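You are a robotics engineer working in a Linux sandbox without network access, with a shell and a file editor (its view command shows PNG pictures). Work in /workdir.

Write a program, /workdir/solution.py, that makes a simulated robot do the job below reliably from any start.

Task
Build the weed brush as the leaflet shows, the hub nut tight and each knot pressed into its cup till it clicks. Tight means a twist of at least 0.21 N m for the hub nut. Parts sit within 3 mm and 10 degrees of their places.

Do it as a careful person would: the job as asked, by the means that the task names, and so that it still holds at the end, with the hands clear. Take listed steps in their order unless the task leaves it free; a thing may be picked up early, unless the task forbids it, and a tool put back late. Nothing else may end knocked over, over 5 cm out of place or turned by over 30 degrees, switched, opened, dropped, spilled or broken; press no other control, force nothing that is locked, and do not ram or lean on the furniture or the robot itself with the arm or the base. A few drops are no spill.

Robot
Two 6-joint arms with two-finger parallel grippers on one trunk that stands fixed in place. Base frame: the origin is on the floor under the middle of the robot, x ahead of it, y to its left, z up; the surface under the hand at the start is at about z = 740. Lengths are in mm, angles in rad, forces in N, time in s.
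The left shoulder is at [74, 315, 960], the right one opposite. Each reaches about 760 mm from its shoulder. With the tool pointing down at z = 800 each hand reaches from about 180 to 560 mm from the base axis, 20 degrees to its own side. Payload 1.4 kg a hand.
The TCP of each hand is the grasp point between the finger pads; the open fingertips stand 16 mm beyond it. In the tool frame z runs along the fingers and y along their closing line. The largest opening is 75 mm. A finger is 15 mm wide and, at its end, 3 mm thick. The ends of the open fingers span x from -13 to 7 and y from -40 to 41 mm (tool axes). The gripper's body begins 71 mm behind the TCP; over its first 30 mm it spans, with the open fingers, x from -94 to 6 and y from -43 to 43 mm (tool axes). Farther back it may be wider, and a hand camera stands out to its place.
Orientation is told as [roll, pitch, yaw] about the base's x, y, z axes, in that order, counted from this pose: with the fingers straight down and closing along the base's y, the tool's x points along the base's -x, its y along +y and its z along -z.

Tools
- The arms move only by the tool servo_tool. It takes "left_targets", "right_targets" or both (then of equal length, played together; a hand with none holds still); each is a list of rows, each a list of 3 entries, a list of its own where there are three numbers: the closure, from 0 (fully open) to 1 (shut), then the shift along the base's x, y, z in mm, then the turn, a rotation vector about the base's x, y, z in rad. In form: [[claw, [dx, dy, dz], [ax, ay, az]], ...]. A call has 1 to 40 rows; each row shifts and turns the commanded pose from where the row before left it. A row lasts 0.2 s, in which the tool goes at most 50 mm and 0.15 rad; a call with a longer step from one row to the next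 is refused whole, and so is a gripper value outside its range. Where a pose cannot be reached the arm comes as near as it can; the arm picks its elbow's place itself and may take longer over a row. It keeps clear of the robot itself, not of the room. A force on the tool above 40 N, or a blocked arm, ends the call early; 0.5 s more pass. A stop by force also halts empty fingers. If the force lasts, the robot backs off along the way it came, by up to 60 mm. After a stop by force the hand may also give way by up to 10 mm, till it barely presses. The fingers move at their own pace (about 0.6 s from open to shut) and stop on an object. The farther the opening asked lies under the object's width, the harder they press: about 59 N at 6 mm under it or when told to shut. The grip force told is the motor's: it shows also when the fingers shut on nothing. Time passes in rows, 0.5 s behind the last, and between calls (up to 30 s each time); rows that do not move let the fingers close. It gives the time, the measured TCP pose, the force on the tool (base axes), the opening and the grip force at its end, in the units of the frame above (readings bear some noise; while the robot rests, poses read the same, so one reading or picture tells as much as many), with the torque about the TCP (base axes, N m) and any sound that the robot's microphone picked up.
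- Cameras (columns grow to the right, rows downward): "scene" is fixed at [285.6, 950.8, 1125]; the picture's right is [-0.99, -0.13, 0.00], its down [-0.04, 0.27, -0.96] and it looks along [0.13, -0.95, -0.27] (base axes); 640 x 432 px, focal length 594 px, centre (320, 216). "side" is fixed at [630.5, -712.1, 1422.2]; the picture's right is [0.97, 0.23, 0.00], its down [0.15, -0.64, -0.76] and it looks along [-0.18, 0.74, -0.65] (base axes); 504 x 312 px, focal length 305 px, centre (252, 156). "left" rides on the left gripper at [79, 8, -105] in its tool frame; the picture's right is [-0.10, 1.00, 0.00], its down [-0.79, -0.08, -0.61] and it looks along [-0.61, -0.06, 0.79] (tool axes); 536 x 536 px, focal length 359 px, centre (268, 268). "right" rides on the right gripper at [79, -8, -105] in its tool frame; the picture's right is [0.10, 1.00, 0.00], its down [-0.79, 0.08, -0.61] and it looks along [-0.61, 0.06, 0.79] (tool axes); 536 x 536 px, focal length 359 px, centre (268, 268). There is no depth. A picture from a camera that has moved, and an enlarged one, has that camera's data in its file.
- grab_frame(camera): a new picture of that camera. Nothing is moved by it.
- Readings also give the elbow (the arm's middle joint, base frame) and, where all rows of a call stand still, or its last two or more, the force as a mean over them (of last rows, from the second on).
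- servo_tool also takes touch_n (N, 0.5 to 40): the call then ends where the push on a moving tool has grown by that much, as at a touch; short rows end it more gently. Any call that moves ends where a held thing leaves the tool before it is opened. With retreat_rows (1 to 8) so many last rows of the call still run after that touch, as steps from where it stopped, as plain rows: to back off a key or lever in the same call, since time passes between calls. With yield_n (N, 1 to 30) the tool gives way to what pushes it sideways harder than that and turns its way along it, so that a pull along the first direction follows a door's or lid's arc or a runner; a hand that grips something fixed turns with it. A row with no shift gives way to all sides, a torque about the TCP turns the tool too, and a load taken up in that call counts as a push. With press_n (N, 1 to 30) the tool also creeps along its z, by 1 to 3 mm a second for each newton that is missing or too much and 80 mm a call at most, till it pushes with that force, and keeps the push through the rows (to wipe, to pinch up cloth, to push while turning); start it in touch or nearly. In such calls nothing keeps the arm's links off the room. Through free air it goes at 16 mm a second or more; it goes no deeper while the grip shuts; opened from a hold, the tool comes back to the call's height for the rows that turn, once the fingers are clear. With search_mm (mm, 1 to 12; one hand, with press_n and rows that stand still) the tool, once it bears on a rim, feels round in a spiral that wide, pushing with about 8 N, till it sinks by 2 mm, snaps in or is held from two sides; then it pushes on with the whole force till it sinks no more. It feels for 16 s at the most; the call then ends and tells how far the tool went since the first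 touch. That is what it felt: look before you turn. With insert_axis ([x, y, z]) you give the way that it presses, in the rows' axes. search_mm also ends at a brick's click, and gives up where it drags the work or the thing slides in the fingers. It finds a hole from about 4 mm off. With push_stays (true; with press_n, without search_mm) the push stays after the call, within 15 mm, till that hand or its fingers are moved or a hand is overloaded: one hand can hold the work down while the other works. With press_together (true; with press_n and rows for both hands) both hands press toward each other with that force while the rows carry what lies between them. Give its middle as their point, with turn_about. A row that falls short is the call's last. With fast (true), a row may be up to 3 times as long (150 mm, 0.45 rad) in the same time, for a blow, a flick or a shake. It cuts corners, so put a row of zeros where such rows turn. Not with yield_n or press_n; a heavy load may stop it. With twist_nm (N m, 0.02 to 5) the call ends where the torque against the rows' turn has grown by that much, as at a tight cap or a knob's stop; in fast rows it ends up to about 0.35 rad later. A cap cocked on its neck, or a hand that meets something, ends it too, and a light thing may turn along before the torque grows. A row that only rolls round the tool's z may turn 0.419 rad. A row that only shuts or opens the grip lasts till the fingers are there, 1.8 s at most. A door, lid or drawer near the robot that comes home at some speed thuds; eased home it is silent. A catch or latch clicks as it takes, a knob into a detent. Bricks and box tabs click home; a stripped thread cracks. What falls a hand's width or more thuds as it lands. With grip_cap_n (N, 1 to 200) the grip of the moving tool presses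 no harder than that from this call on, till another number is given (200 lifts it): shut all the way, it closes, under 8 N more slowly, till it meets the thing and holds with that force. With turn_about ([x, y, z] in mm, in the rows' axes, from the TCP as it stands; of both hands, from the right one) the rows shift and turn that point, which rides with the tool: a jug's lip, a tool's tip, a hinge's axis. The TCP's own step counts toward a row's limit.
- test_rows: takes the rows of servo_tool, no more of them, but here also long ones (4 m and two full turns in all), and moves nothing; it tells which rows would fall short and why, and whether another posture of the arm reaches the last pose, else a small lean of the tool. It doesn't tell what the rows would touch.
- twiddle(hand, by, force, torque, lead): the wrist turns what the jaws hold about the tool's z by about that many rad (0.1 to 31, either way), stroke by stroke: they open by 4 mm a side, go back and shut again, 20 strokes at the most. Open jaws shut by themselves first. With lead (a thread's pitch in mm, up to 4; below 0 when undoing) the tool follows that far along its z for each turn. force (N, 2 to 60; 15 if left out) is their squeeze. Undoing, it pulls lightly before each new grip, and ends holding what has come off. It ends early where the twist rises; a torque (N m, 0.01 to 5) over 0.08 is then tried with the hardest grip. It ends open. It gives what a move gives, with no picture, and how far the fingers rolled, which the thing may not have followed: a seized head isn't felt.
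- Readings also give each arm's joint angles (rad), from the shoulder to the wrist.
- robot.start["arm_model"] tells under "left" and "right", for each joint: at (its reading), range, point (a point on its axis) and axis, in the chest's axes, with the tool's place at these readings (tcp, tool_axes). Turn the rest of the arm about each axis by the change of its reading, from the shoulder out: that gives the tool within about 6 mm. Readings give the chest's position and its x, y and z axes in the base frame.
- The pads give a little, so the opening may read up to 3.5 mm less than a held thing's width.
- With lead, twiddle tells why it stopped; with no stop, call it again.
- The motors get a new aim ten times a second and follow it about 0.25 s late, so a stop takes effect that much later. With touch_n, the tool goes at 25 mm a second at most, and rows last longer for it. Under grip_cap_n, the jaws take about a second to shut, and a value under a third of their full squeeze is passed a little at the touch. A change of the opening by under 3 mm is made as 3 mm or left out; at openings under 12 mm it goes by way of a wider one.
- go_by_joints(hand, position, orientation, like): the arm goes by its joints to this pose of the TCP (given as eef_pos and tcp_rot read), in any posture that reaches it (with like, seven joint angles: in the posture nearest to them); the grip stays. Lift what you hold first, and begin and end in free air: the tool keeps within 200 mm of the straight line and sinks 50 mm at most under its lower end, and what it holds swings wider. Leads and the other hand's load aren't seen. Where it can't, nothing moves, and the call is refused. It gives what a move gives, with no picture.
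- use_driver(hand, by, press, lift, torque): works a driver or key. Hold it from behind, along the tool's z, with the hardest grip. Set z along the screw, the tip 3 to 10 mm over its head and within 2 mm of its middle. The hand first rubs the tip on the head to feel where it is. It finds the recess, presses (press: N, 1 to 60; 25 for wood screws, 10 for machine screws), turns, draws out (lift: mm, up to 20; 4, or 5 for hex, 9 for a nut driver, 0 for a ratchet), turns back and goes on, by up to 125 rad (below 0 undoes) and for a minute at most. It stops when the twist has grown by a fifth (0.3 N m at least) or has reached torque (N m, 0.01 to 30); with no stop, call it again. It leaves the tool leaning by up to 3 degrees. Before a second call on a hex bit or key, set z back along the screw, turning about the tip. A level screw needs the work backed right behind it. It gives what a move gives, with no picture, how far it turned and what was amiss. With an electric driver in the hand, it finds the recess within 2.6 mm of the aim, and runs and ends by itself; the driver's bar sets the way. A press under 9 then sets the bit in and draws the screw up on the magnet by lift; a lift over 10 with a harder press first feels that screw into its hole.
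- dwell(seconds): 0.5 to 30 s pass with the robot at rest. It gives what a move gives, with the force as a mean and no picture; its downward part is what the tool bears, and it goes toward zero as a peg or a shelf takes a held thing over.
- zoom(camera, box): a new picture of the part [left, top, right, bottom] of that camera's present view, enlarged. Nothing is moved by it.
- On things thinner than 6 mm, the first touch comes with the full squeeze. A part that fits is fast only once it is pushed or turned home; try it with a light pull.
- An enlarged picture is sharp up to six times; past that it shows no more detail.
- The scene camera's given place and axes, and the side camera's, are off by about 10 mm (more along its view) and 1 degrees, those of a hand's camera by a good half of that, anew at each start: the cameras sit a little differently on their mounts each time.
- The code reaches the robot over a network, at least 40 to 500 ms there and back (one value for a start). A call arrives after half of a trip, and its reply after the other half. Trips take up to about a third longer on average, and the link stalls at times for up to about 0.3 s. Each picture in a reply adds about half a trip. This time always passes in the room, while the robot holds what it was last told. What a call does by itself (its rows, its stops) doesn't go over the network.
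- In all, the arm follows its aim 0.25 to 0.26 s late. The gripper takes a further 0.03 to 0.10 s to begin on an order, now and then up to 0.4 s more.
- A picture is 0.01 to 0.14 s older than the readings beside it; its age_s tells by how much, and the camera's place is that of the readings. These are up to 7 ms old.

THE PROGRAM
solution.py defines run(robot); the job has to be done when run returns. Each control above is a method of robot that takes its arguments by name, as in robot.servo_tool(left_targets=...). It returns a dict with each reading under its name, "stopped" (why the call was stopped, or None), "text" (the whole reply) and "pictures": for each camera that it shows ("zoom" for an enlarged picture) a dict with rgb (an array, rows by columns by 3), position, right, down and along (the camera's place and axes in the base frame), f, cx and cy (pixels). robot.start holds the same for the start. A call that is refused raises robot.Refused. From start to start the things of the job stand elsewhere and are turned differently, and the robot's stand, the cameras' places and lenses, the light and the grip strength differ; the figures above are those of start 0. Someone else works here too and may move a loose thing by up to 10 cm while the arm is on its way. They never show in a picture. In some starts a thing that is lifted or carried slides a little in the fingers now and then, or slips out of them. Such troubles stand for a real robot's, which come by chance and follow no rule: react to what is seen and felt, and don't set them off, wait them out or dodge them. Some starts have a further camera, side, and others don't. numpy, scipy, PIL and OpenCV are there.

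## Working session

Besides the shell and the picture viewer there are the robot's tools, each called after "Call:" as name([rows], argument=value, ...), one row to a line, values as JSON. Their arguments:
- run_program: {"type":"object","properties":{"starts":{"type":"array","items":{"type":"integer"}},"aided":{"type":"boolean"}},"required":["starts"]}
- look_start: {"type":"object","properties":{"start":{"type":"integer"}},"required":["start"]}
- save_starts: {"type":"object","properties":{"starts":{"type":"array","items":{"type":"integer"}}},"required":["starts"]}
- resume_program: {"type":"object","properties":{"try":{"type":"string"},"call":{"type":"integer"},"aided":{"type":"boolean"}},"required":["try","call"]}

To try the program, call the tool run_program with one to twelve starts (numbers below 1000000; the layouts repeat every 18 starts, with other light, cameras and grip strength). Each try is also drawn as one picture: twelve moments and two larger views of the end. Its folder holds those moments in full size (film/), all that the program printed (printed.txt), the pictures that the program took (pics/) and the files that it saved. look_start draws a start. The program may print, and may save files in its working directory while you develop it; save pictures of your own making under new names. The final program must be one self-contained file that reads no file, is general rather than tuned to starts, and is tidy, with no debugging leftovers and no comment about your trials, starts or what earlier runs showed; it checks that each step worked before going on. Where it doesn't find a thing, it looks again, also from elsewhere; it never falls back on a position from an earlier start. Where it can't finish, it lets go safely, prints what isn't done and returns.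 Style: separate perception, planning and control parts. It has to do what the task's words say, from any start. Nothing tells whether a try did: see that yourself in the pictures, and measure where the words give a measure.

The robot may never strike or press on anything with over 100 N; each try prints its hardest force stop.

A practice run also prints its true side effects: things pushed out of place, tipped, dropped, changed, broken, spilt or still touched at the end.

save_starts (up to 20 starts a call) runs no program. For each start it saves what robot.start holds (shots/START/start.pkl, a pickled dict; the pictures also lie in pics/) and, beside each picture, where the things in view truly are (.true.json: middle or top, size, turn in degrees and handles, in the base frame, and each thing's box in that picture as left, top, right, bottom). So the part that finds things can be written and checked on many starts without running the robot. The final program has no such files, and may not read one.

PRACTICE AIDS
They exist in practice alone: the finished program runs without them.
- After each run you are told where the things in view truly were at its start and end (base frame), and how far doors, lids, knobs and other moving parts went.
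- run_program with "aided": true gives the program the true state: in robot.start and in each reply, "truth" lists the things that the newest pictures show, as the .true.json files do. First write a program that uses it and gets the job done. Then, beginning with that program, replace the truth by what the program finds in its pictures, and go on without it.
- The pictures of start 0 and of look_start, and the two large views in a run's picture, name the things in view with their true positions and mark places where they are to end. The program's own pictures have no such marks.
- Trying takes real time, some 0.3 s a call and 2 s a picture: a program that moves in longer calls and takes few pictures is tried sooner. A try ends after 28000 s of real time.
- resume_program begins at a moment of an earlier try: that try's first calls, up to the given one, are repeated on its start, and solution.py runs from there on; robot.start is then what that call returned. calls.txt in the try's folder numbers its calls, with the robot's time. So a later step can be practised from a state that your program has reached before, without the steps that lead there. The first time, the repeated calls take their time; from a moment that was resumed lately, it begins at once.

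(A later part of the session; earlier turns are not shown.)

```bash
cd /workdir && cat src/40_plan.py src/45_grips.py
```

```text
# ======================================================================================
# Planning: where to look from, how to grip, and what is in the way
# ======================================================================================

def rest_pose(model):
    """Where a hand waits, clear of the work and of the other hand."""
    heading = SIDE[model.hand] * 25 * DEG
    place = model.linkage.base + [240 * np.cos(heading), 240 * np.sin(heading), 20]
    return pose(leaning(heading), place)


def aimed_pose(model, target, distance, lean=0.0, roll=0.0, tip=0.0, sight=(-0.28, 0.0, 0.96)):
    """A tool pose that has a target at a distance from the camera, along a line of sight (tool axes)."""
    place = target
    for _ in range(6):
        rotation = leaning(model.heading_to(place), lean, roll, tip)
        tool = pose(rotation, target - rotation @ (distance * unit(sight) + model.mount[:3, 3]))
        place = tool[:3, 3] - rotation @ model.linkage.hand
    return tool


def calibration_poses(model, middle):
    """Varied views of the disc, the far ones first."""
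    side = SIDE[model.hand]
    wishes = [(400, 12, 0, 0), (340, 15, 50, -12), (310, 20, 95, -20), (320, 25, 40, 15),
              (300, 32, 0, 0), (300, 25, -45, -12), (320, 20, -95, 15), (250, 15, -15, 0)]
    poses = []
    for distance, lean, roll, tip in wishes:
        for extra in range(0, 30, 3):
            tool = aimed_pose(model, middle, distance, (lean + extra) * DEG, side * roll * DEG, side * tip * DEG)
            tool[2, 3] = max(tool[2, 3], BOARD_Z + 130)
            if model.slack(tool) > 8 * DEG:
                poses.append(tool)
                break
    return poses


def viewing_pose(model, target, distance, roll=0.0, tip=0.0):
    """The steepest view of a target that the arm reaches, or None."""
    for lean in range(-15, 55, 3):
        tool = aimed_pose(model, target, distance, lean * DEG, roll, tip)
        if model.slack(tool) > 6 * DEG:
            return tool
    return None


def survey_spots(hand, board):
    """Overlapping spots on a hand's half of the board, in the order of one sweep."""
    rows = [(-175, (350, 215, 70)), (-50, (100, 240, 380)), (75, (350, 215, 75))]
    return [carry(board, [x, SIDE[hand] * y, -CUP_TOP]) for x, columns in rows for y in columns]



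# ---- the hand as a solid -------------------------------------------------------------

def finger_points():
    """Points on a finger's two faces, with y counted from its pad."""
    levels, back, inner, outer = [-70, -48, -14, 16], [-94, -56, -28, -5], [2, 2, 0.7, 0], [24, 23, 8.5, 3]
    points = []
    for z in (16, 11, 5, -2, -10, -19, -28, -38, -48, -59):
        start = np.interp(z, levels, back)
        for x in np.linspace(start, 6, int(np.clip(2.6 - start / 11, 3, 6))):
            points += [[x, np.interp(z, levels, face), z] for face in (inner, outer)]
    return np.array(points)


FINGER_POINTS = finger_points()
TIP_CORNERS = np.array(list(itertools.product((-5.0, 6.0), (0.0, 3.0), [FINGER_TIP])))
# Balls (x, y, z, radius) that fill the gripper's body, its motor and the camera's bar.
BODY_BALLS = np.array([[x, y, -86, 20] for x in np.linspace(-81, -7, 4) for y in (-30, 0, 30)]
                      + [[-44, 0, z, 35] for z in (-115, -140)] + [[x, 0, -123, 12] for x in (0, 20, 40, 60)])


def paired(points, opening):
    """Points of one finger, on both fingers at an opening."""
    points = points + [0, opening / 2, 0]
    return np.r_[points, points * [1, -1, 1]]


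def hand_balls(model, opening):
    """The hand in its tool frame, as balls."""
    fingers = paired(FINGER_POINTS, opening)
    camera = carry(model.told_mount, list(itertools.product((-6, 6), (-6, 6), (-14, -26))))
    return np.r_[np.c_[fingers, np.zeros(len(fingers))], BODY_BALLS, np.c_[camera, np.full(8, 10.0)]]


def part_balls(part):
    points = part.surface()
    return np.c_[points, np.zeros(len(points))]


def placed(tools, balls):
    """Balls given in the tool frame, at tool poses."""
    centres = balls[:, :3] @ np.swapaxes(tools[..., :3, :3], -1, -2) + tools[..., None, :3, 3]
    return np.concatenate([centres, np.broadcast_to(balls[:, 3:], centres.shape[:-1] + (1,))], -1)


def arm_balls(model, tools):
    """The forearm and the wrist at tool poses, as balls."""
    elbow, wrist, flange = model.linkage.joints_at(model.linkage.solve(tools))
    centres = np.stack([elbow + share * (wrist - elbow) for share in (0.25, 0.5, 0.75, 1)] + [flange], -2)
    return np.concatenate([centres, np.full(centres.shape[:-1] + (1,), 50.0)], -1)


def limb_balls(model, tools, balls):
    return np.concatenate([placed(tools, balls), arm_balls(model, tools)], -2)


def gap_between(first, second):
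    """The least distance between two sets of balls."""
    return (cdist(first[:, :3], second[:, :3]) - first[:, 3:] - second[:, 3]).min()


def room(bench, balls, but=(), floor=True):
    """For sets of balls: the least distance to what is fixed, and to loose parts; both up to 25 mm."""
    centres, radii = balls[..., :3], balls[..., 3]
    fixed, loose = np.full((2,) + radii.shape, 25.0)
    low = centres[..., 2] - radii < BOARD_Z + 100
    if low.any():
        points, spare = centres[low], radii[low]
        standing = [part for part in bench.parts if part.fitted]
        fixed[low] = np.minimum(bench.support(points) if floor else bench.fixture(points),
                                bench.others(points, [part for part in standing if part not in but], 75)) - spare
        loose[low] = bench.others(points, [part for part in bench.parts if part not in [*but, *standing]], 75) - spare
    some = np.s_[..., ::3, :]
    around = np.minimum((bench.surroundings(centres[some]) - radii[..., ::3]).min(-1),
                        (bench.surroundings(centres[..., -32:, :]) - radii[..., -32:]).min(-1))
    return np.minimum(np.minimum(fixed.min(-1), around - 4), 25), np.minimum(loose.min(-1), 25)


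def backed(tools, distance):
    """Tool poses drawn back along the fingers."""
    return shifted(tools, -distance * tools[..., :3, 2])


# ---- grips ---------------------------------------------------------------------------

@dataclass(frozen=True)
class Seat:
    """A place to hold a part by: its height over the foot, its width, and the spot on the pads that meets it."""
    height: float
    width: float
    pad: tuple


FERRULE = Seat(11.5, 14.0, (-1, 0, 9.5))
HEAD = Seat(52.0, 24.5, (0, 0, 7))
HUB_RIM = Seat(8.5, 44.0, (0, 0, 10))
NUT_HEAD = Seat(15.0, 30.0, (0, 0, 10))
LEANS = np.arange(5, 51, 5) * DEG
SIDE_ON = np.r_[np.arange(-150, -29, 5), np.arange(50, 146, 5)] * DEG
APPROACH = 65.0


@dataclass
class Grip:
    """A way for a hand to take a part. The angle is that between the part's axis and the way back along the fingers."""
    hand: str
    seat: Seat
    angle: float
    tool: np.ndarray
    opening: float
    cost: float


def grip_poses(part, seat, spins, angles):
    """Tool poses with the pads on a seat, spun about the part's axis and leant from it."""
    rotation = np.column_stack([*across(part.axis), part.axis]) @ leaning(spins, angles)
    return pose(rotation, part.at(seat.height) - rotation @ seat.pad)


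def shortfall(value, wanted):
    return np.maximum(wanted - value, 0)


def posture_cost(model, tools):
    """How awkward tool poses are for an arm; infinite out of reach."""
    angles = model.rough_angles(tools)
    slack = model.linkage.slack(angles) / DEG
    cost = 0.02 * shortfall(slack, 10) ** 2 + (angles[..., 4] / (45 * DEG)) ** 2 + 0.4 * (angles[..., 5] / (90 * DEG)) ** 2
    return np.where(slack > 1.5, cost, np.inf)


def crowding_cost(fixed, loose):
    """How tight a place is; infinite where the hand would hit something."""
    cost = 0.25 * shortfall(fixed, 5) ** 2 + 0.12 * shortfall(loose, 5) ** 2
    return np.where((fixed > 0.3) & (loose > -4), cost, np.inf)


def lifted_clear(bench, tools, seat, opening):
    """How far tool poses must rise for the fingertips to clear the ground, shut, and nearly to clear it, open."""
    gaps = [bench.ground(placed(tools, np.c_[paired(TIP_CORNERS, width), np.zeros(8)])[..., :3]).min(-1) - wanted
            for width, wanted in ((seat.width, 0.8), (opening, -1.2))]
    return shortfall(np.minimum(*gaps), 0)


def bite(tools, part, seat):
    """How far the fingertips reach past a part's axis."""
    across_part = unit(np.cross(tools[:, :3, 1], part.axis))
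    across_part *= np.sign((across_part * tools[:, :3, 2]).sum(1, keepdims=True))
    corners = placed(tools, np.c_[TIP_CORNERS, np.zeros(4)])[..., :3] - part.at(seat.height)
    return np.einsum("tcx,tx->tc", corners, across_part).max(1)


# Ways to straddle a part: the gaps to its two sides, and how much higher than usual.
STRADDLES = [(6, 6, 0), (4, 4, 0), (5, 5, 2.5), (2, 5, 0), (5, 2, 0), (2.5, 2.5, 0), (5, 5, 4.5), (2, 5, 2.5), (5, 2, 2.5),
             (0, 5, 0), (5, 0, 0), (0, 5, 2.5), (5, 0, 2.5)]


def ways_to_pick(bench, model, part, seat, angles, extra=None):
    """A hand's grips on a resting part, the best first. extra gives further costs for tool poses and their angles."""
    spins, angles = (grid.ravel() for grid in np.meshgrid(np.arange(0, 360, 5) * DEG, angles))
    tools = grip_poses(part, seat, spins, angles)
    cost = posture_cost(model, tools) + np.where(tools[:, 2, 2] < -0.4, 2.5 * tools[:, 2, 1] ** 2, np.inf)
    keep = np.isfinite(cost)
    tools, angles, cost = tools[keep], angles[keep], cost[keep]
    if extra and len(tools):
        cost = cost + extra(tools, angles)
    keep = np.argsort(cost)[:min(np.isfinite(cost).sum(), 400)]
    tools, angles, cost = tools[keep], angles[keep], cost[keep]
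    lying = abs(part.axis[2]) < 0.7
    grips = []
    for first, second, higher in STRADDLES:
        opening = seat.width + first + second
        tried = shifted(tools, (first - second) / 2 * tools[:, :3, 1])
        rise = lifted_clear(bench, tried, seat, opening) + higher
        tried = shifted(tried, rise[:, None] * UP)
        depth = bite(tried, part, seat) if lying else 7 - rise
        base = cost + 0.12 * (6 - min(first, second)) ** 2 + np.where(depth > 2, 0.35 * shortfall(depth, 6) ** 2, np.inf)
        keep = np.flatnonzero(base < min([grip.cost for grip in grips], default=np.inf))
        balls = hand_balls(model, opening)
        rough = base[keep] + crowding_cost(*room(bench, placed(tried[keep], balls), [part], floor=False))
        for index in keep[np.argsort(rough)[:min(np.isfinite(rough).sum(), 8)]]:
            total = base[index] + approach_cost(bench, model, part, tried[index], balls)
            if np.isfinite(total):
                grips.append(Grip(model.hand, seat, angles[index], tried[index], opening, float(total)))
    return sorted(grips, key=lambda grip: grip.cost)


def approach_cost(bench, model, part, tool, balls):
    """How tight the hand's way to a grip is; infinite if it is barred."""
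    way = np.array([backed(tool, distance) for distance in (0, 4, 9, 18, 30, 45, APPROACH)] + [shifted(tool, 16 * UP)])
    limb = limb_balls(model, way, balls)
    fixed, loose = room(bench, limb, [part], floor=False)
    body = room(bench, limb[0, 2 * len(FINGER_POINTS):], [part])[0]
    return crowding_cost(min(fixed.min(), body), loose.min()) if np.isfinite(posture_cost(model, way).max()) else np.inf


def placing_costs(bench, model, tools, width, rise):
    """The cost of setting a part down at tool poses, from so far above, and of letting go."""
    cost = posture_cost(model, tools) + 0.5 * posture_cost(model, shifted(tools, rise * UP))
    keep = np.isfinite(cost)
    if keep.any():
        way = np.stack([tools[keep], backed(tools[keep], 25)])
        fixed, loose = room(bench, placed(way, hand_balls(model, width + 10)))
        cost[keep] += crowding_cost(fixed.min(0), loose.min(0) - 2)
    return cost


def lean_costs(bench, model, goal, seat):
    """For each of the leans, the cost of setting a part down at its goal with that grip."""
    spins, angles = np.meshgrid(np.arange(0, 360, 5) * DEG, LEANS)
    costs = placing_costs(bench, model, grip_poses(goal, seat, spins, angles), seat.width, 25)
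    return costs.min(1) + ((LEANS - 15 * DEG) / (25 * DEG)) ** 2


def aligning(held, goal, spins):
    """Tool poses that bring a part, given in the tool frame, to its goal, spun about the axis."""
    frames = [np.column_stack([first, np.cross(part.axis, first), part.axis]) for part in (goal, held)
              for first in [across(part.axis)[0] if held.corner is None else unit(part.corner)]]
    rotation = frames[0] @ about(2, spins) @ frames[1].T
    return pose(rotation, goal.foot - rotation @ held.foot)


def fitting_spins(held):
    return np.arange(0, 360, 3 if held.corner is None else 60) * DEG


def best_placing(bench, model, held, goal, width, rise):
    """The best tool pose for setting a held part down at its goal, or None."""
    tools = aligning(held, goal, fitting_spins(held))
    costs = placing_costs(bench, model, tools, width, rise)
    return tools[costs.argmin()] if np.isfinite(costs.min()) else None


# ---- which knot goes where, by which hands --------------------------------------------

def other_hand(name):
    return HANDS[name == HANDS[0]]


@dataclass
class Errand:
    """A knot's way to a cup: the first grip, then the seats by which the hands take it from each other in turn."""
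    knot: Part
    cup: int
    grip: Grip
    passes: tuple
    leans: np.ndarray    # the costs of the leans for the last hand
    cost: float


def seated_knot(bench, cup):
    return Part("knot", carry(bench.disc, CUPS[cup]) - CUP_DEPTH * UP, UP)


def errands_for(bench, models, knot, cup, leans, picks):
    """The ways to bring one knot to one cup; picks keeps the grips that do not depend on the cup."""
    for name, model in models.items():
        own, other = leans[name], leans[other_hand(name)]
        if knot.axis[2] > 0.5 and np.isfinite(own.min()):
            grips = ways_to_pick(bench, model, knot, HEAD, LEANS, lambda _, angles: own[np.searchsorted(LEANS, angles)])
            if grips:
                yield Errand(knot, cup, grips[0], (), own, grips[0].cost)
                continue
        for seat, passes, last in ((FERRULE, (HEAD,), other), (HEAD, (FERRULE, HEAD), own)):
            if np.isfinite(last.min()):
                if (knot, name, seat) not in picks:
                    picks[knot, name, seat] = ways_to_pick(bench, model, knot, seat, pick_angles(knot, seat))
                for grip in picks[knot, name, seat][:1]:
                    yield Errand(knot, cup, grip, passes, last, grip.cost + last.min() + 2.5 * len(passes) - 1.5)


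def pick_angles(knot, seat):
    return LEANS if seat is HEAD and knot.axis[2] > 0.8 else SIDE_ON


def next_errand(bench, models, knots, cups):
    """The best errand to the hardest of some cups that can be served, or None."""
    leans = {cup: {name: lean_costs(bench, model, seated_knot(bench, cup), HEAD) for name, model in models.items()}
             for cup in cups}
    picks, best = {}, None
    for cup in sorted(cups, key=lambda cup: -sum(min(costs.min(), 12) for costs in leans[cup].values())):
        for knot in knots:
            for errand in errands_for(bench, models, knot, cup, leans[cup], picks):
                errand.cost += 3 * knot.failures
                if best is None or errand.cost < best.cost:
                    best = errand
        if best:
            return best
    return None
```

```bash
cd /workdir && cat src/50_moves.py; cat src/20_view.py | head -150
```

```text
# ---- from hand to hand ---------------------------------------------------------------

@dataclass
class Handover:
    giver: np.ndarray    # tool pose
    grip: Grip           # the taker's


def sphere_points(count):
    """Directions spread evenly over a sphere."""
    z = np.linspace(-1, 1, count + 2)[1:-1]
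    return ring(np.arange(count) * 137.508)[0] * np.sqrt(1 - z ** 2)[:, None] + z[:, None] * UP


def meeting_cost(taker, giver_balls, held, tool, opening):
    """How near two hands come, and how much the giver hides the knot; all is given in the giver's tool frame."""
    balls = hand_balls(taker, opening)
    gap = min(gap_between(placed(shifted(backed(tool, taking), giving * UP), balls), giver_balls)
              for taking, giving in ((0, 0), (25, 0), (APPROACH, 0), (0, 20), (0, 50)))
    eye = carry(backed(tool, APPROACH), taker.told_mount[:3, 3])
    sight = eye + np.linspace(0, 0.85, 12)[:, None] * (held.middle - eye)
    hiding = shortfall(gap_between(np.c_[sight, np.zeros(12)], giver_balls), 12)
    return 0.02 * shortfall(gap, 20) ** 2 + 0.02 * hiding ** 2 if gap > 8 else np.inf


def plan_handover(bench, giver, taker, held, width, seat, angles, angle_costs):
    """Where one hand presents a knot and how the other takes it by a seat, or None."""
    count, opening = 24, seat.width + 20
    spins = np.arange(count) * 2 * np.pi / count
    best_few = [index for index in np.argsort(angle_costs)[:4] if np.isfinite(angle_costs[index])]
    giver_balls = hand_balls(giver, width + 12)
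    takings = [(grip_poses(held, seat, spin, angles[index]), angles[index], angle_costs[index])
               for index in best_few for spin in spins]
    costs = np.array([cost + meeting_cost(taker, giver_balls, held, tool, opening) for tool, _, cost in takings])
    chosen = np.argsort(costs)[:min(np.isfinite(costs).sum(), 14)]
    if not len(chosen):
        return None
    turns = np.concatenate([aligning(held, Part("knot", -axis * held.length / 2, axis), spins) for axis in sphere_points(110)])
    places = np.array(list(itertools.product((330, 390, 450, 510), (-70, 0, 70), [BOARD_Z + 135])))
    aside = 4.0 * (bench.level(places) < BOARD_Z) + 0.5 * (np.linalg.norm(places[:, :2] - bench.disc[:2, 3], axis=1) < 130)
    presented = np.concatenate([shifted(turns, place) for place in places])
    own = posture_cost(giver, presented) + np.repeat(aside, len(turns)) + 2 * shortfall(-presented[:, 2, 2], 0.3)
    few = np.argsort(own)[:min(np.isfinite(own).sum(), 2500)]
    taken = presented[few][:, None] @ np.array([takings[index][0] for index in chosen])
    total = own[few, None] + costs[chosen] + posture_cost(taker, taken) + 2 * shortfall(-taken[..., 2, 2], 0.3)
    for row, column in zip(*np.unravel_index(np.argsort(total, None)[:min(np.isfinite(total).sum(), 300)], total.shape)):
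        giving, taking = presented[few[row]], taken[row, column]
        ways = [np.array([tool, backed(tool, APPROACH)]) for tool in (giving, taking)]
        limbs = [limb_balls(model, way, hand_balls(model, opening)) for model, way in zip((giver, taker), ways)]
        if (min(np.min(room(bench, limb)) for limb in limbs) > 12
                and all(model.slack(way).min() > 6 * DEG for model, way in zip((giver, taker), ways))
                and min(gap_between(arm_balls(giver, giving), limbs[1][0]),
                        gap_between(arm_balls(taker, taking), limbs[0][0])) > 10):
            return Handover(giving, Grip(taker.hand, seat, takings[chosen[column]][1], taking, opening, total[row, column]))
    return None


# ---- through the air -----------------------------------------------------------------

def curve(corners, count):
    """A Bezier curve of joint angles."""
    share = np.linspace(0, 1, count)[:, None]
    points = [np.tile(corner, (count, 1)) for corner in corners]
    while len(points) > 1:
        points = [(1 - share) * a + share * b for a, b in zip(points, points[1:])]
    return points[0]


def plan_route(bench, model, start, goal, balls, obstacle):
    """Joint readings on a clear way from those at the start to a tool pose, or None. obstacle is the other arm."""
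    end, home = model.angles_for(goal), model.angles_for(rest_pose(model))
    shoulder, elbow = np.eye(6)[1] * -DEG, (np.eye(6)[2] - np.eye(6)[1]) * DEG
    lifts = [[], [start + 10 * shoulder, end + 10 * shoulder], [start + 22 * shoulder, end + 22 * shoulder],
             [start + 15 * shoulder] * 2 + [end + 15 * shoulder] * 2, [start + 30 * shoulder] * 2 + [end + 30 * shoulder] * 2,
             [start + 30 * elbow, end + 30 * elbow], [start + 30 * elbow, home, end + 30 * elbow],
             [start + 25 * shoulder, home, home, end + 25 * shoulder]]
    best, best_margin = None, -np.inf
    for lift in lifts:
        path = curve([start] + lift + [end], 48)
        tools = model.true_tool(path)
        limbs = limb_balls(model, tools, balls)
        gaps = np.min([*room(bench, limbs), [gap_between(limb, obstacle) - 8 for limb in limbs]], axis=0)
        steps = np.linalg.norm(np.diff(limbs[..., :3], axis=0), axis=2).min(1)
        gone = np.r_[0, np.cumsum(steps)]
        wanted = np.minimum(np.minimum(gaps[0] + 0.15 * gone, gaps[-1] + 0.15 * (gone[-1] - gone)) - 1.5, 16)
        margin = (gaps - wanted).min()
        if margin > best_margin and (gaps > min(gaps[0], gaps[-1], 6) - 2).all() and model.linkage.slack(path[8:-8]).min() > 0:
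            best, best_margin = path, margin
        if best_margin > 0:
            break
    return best


# ---- the hub and the nut ---------------------------------------------------------------

def seated_hub(bench):
    return Part("hub", bench.disc[:3, 3] - HUB_DEPTH * UP, UP, corner=bench.disc[:3, 0])


def nut_at(bench, height):
    """The nut on the spindle, at a height over its seat."""
    return Part("nut", seated_hub(bench).at(15 + height), UP)


def plan_carry(bench, models, part, goal, seat):
    """The best grip by which one hand can take a part and set it down at its goal, or None."""
    grips = []
    for model in models.values():
        if part.corner is None:
            leans = lean_costs(bench, model, goal, seat)

            def placing(tools, angles):
                return leans[np.searchsorted(LEANS, angles)]
        else:
            def placing(tools, angles):
                goals = np.array([aligning(part.moved(inverse(tool)), goal, fitting_spins(part)) for tool in tools])
                return placing_costs(bench, model, goals, seat.width, 40).min(1) + ((angles - 15 * DEG) / (25 * DEG)) ** 2
        grips += ways_to_pick(bench, model, part, seat, LEANS, placing)[:1]
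    return min(grips, key=lambda grip: grip.cost, default=None)


def longest_stroke(bench, model, tools):
    """The longest run of usable poses among some that go once round the nut, clockwise."""
    usable = np.isfinite(placing_costs(bench, model, tools, NUT_HEAD.width + 6, 5)) & (model.slack(tools) > 6 * DEG)
    usable &= abs(model.rough_angles(tools)[:, 4]) < 50 * DEG
    order = np.roll(np.arange(len(tools)), -usable.argmin())
    runs = [list(run) for good, run in itertools.groupby(order, usable.__getitem__) if good]
    return tools[max(runs, key=len, default=[])]


CLOCKWISE = -np.arange(0, 360, 4) * DEG


def plan_strokes(bench, models):
    """The hand that turns the nut farthest in one stroke, and its poses along that stroke at the nut's seat."""
    strokes = [(name, longest_stroke(bench, model, grip_poses(nut_at(bench, 0), NUT_HEAD, CLOCKWISE, lean)), lean)
               for name, model in models.items() for lean in LEANS[:8]]
    return max(strokes, key=lambda stroke: len(stroke[1]) - 0.3 * stroke[2] / DEG)[:2]


def places_to_lay(bench, part):
    """Resting poses that are free for a part that has to be put down, the roomiest first."""
    spots = level_spots(bench, 30.0)
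    spots = spots[(spots[:, 2] >= BOARD_Z) & (np.linalg.norm(spots - bench.disc[:3, 3], axis=1) > DISC_RADIUS + 35)]
    spots = spots[np.ptp(bench.level(spots[:, None] + 36 * ring(np.arange(0, 360, 45))[0]), axis=1) < 1]
    if part.shape == "knot":
        holes = bench.marks[len(CUPS):] - RACK_THICKNESS * UP
        feet = np.r_[holes, np.repeat(spots, 8, axis=0)]
        axes = np.r_[np.tile(UP, (len(holes), 1)), np.tile(ring(np.arange(0, 360, 45))[0], (len(spots), 1))]
        feet = feet - 30 * axes * [1, 1, 0]
    else:
        feet, axes = spots, np.tile(UP, (len(spots), 1))
    places = [replace(part, foot=foot, axis=axis, corner=None) for foot, axis in zip(*settled(bench, part.shape, feet, axes))]
    spare = np.array([bench.others(place.at(np.linspace(0, part.length, 4)), reach=45).min() for place in places])
    return [places[index] for index in np.argsort(-spare, kind="stable") if spare[index] > 30]

# ======================================================================================
# Perception: pictures, calibration on the fingers and the disc, and the parts
# ======================================================================================

class View:
    """A hand camera's picture, placed in the base frame through the arm's model."""

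    def __init__(self, picture, model, opening):
        self.rgb = picture["rgb"]
        self.focal = picture["f"]
        self.centre = np.array([picture["cx"], picture["cy"]]) - 0.5
        self.size = np.array(self.rgb.shape[1::-1])
        self.model, self.opening = model, opening
        self.angles = model.linkage.solve(told_camera(picture) @ inverse(model.told_mount))
        self.place()

    def place(self, camera=None):
        self.camera = self.model.true_tool(self.angles) @ self.model.mount if camera is None else camera
        self.tool = self.camera @ inverse(self.model.mount)
        self.eye = self.camera[:3, 3]

    def project(self, points, camera=None):
        camera = self.camera if camera is None else camera
        local = (np.asarray(points, float) - camera[:3, 3]) @ camera[:3, :3]
        return local[..., :2] / np.maximum(local[..., 2:], 1.0) * self.focal + self.centre

    def rays(self, pixels):
        flat = (np.asarray(pixels, float) - self.centre) / self.focal
        return unit(np.concatenate([flat, np.ones(flat.shape[:-1] + (1,))], -1) @ self.camera[:3, :3].T)

    def scale_at(self, point):
        """Pixels per mm at a point."""
        return self.focal / max((point - self.eye) @ self.camera[:3, 2], 1.0)

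    def inside(self, pixels, border=1):
        return ((pixels > border) & (pixels < self.size - 1 - border)).all(-1)

    def logs(self, blur=0.0):
        """Logarithms of the colours, in which light and shade are mere offsets."""
        image = np.log(self.rgb.astype(np.float32) + 15)
        return cv2.GaussianBlur(image, (0, 0), blur) if blur else image

    def cover(self, bodies):
        """Mask of the pixels that convex bodies, each given by its corners, cover."""
        mask = np.zeros(self.rgb.shape[:2], np.uint8)
        for corners in bodies:
            if ((corners - self.eye) @ self.camera[:3, 2]).min() > 5:
                outline = cv2.convexHull(np.clip(self.project(corners), -3e4, 3e4).astype(np.int32))
                cv2.fillConvexPoly(mask, outline, 1)
        return mask

    def own_hand(self, margin=1.0):
        """Mask of the pixels that this camera's own gripper covers."""
        return self.cover(gripper_bodies(self.tool, self.opening, margin))


def gripper_bodies(tool, opening, margin):
    """A gripper's body and fingers, each by its corners."""
    bodies = [np.array([[x, y, z] for x in (-96, 8) for y in (-50, 50) for z in (-66, -100)], float)]
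    for sign, piece in itertools.product((1, -1), FINGER_PIECES):
        grown = piece + margin * np.sign(piece - piece.mean(0))
        bodies.append((grown + [0, opening / 2, 0]) * [1, sign, 1])
    return [carry(tool, body) for body in bodies]


def sample(image, pixels):
    """An image's values at sub-pixel places of any array shape."""
    flat = np.asarray(pixels, np.float32).reshape(-1, 2)
    count = len(flat)
    flat = np.resize(flat, (-(-count // 1024), 1024, 2)) if count > 1024 else flat[None]
    values = cv2.remap(image, flat[..., 0], flat[..., 1], cv2.INTER_LINEAR, borderMode=cv2.BORDER_REPLICATE)
    return values.reshape((-1,) + image.shape[2:])[:count].reshape(np.shape(pixels)[:-1] + image.shape[2:])


def level_grid(centre, half, step):
    """Points of a level square: rows go along y, columns along x."""
    ticks = np.arange(-half, half + step / 2, step)
    x, y = np.meshgrid(ticks, ticks)
    return np.stack([x, y, 0 * x], -1) + centre


def peaks(score, spacing, floor):
    """(row, column) of the local maxima over a floor, the best first."""
    found = np.argwhere((score == ndimage.maximum_filter(score, spacing)) & (score > floor))
    return found[np.argsort(-score[tuple(found.T)])]


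def parabola_peak(values, index):
    """Sub-sample place of the maximum at an inner index of a 1-D array."""
    before, at, after = values[index - 1:index + 2]
    return index + 0.5 * (before - after) / min(before - 2 * at + after, -1e-9)


# ---- the camera's mount, from the fingers' outline -----------------------------------

# A finger in the tool frame, with y counted from its pad.
FINGER_PIECES = [
    np.array([[6, 0, 16], [6, 3, 16], [-5, 0, 16], [-5, 3, 16],
              [6, 1, -14], [6, 8.5, -14], [-28, 0.5, -14], [-28, 8, -14]], float),
    np.array([[6, 1, -14], [6, 8.5, -14], [-28, 0.5, -14], [-28, 8, -14],
              [6, 3, -48], [6, 23, -48], [-56, 1, -48], [-56, 16, -48]], float),
    np.array([[6, 3, -48], [6, 23, -48], [-56, 1, -48], [-56, 16, -48],
              [6, 3, -70], [6, 24, -70], [-94, 1, -70], [-94, 24, -70]], float)]
FINGER_OUTLINE = np.array([[6, 21, -45.4], [6, 7.9, -13.9], [5.8, 2.6, 14.6], [5.2, 0.3, 15.9],
                           [-4.7, 0, 15.1], [-42, 1.2, -31]])
FINGER_SAMPLES = (14, 12, 4, 6, 14)
GRIP_POINT = np.array([5.5, 0.0, 15.5])


def finger_outline(opening):
    """Points on the fingers' outline as the camera sees it, and the outline's direction there."""
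    points, directions = [], []
    for sign in (1, -1):
        corners = (FINGER_OUTLINE + [0, opening / 2, 0]) * [1, sign, 1]
        for first, second, count in zip(corners, corners[1:], FINGER_SAMPLES):
            points += list(first + np.linspace(0.12, 0.88, count)[:, None] * (second - first))
            directions += [unit(second - first)] * count
    return np.array(points), np.array(directions)


def normals_at(view, points, directions, camera=None):
    """Pixels of points on curves, and the curves' normals in the picture."""
    pixels = view.project(points, camera)
    along = unit(view.project(points + 0.1 * directions, camera) - pixels)
    return pixels, np.stack([along[..., 1], -along[..., 0]], -1)


def steady_edges(views):
    """Strength of the edges that stay put in pictures from several places."""
    strengths = []
    for view in views:
        image = view.logs(0.8)
        strengths.append(np.sqrt((cv2.Sobel(image, -1, 1, 0) ** 2 + cv2.Sobel(image, -1, 0, 1) ** 2).sum(2)))
    return np.median(strengths, axis=0)


def fit_mount(views):
    """The camera's pose on the gripper, from pictures that show the open fingers."""
    view, told = views[0], views[0].model.told_mount
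    edges = steady_edges(views)
    points, directions = finger_outline(view.opening)
    soft = cv2.GaussianBlur(np.minimum(edges, 0.8), (0, 0), 1.5) - cv2.GaussianBlur(np.minimum(edges, 0.8), (0, 0), 6)
    sideways = np.arange(-13, 13.1, 0.5)
    shifts = np.array(list(itertools.product(sideways, sideways, np.arange(-26, 27, 2.0)))) @ told[:3, :3].T
    few = points[::2]
    scores = np.concatenate([sample(soft, view.project(few - part[:, None], told)).mean(1)
                             for part in np.array_split(shifts, 20)])
    step = np.r_[np.zeros(3), shifts[scores.argmax()]]
    for reach in (4, 3, 2, 2):
```

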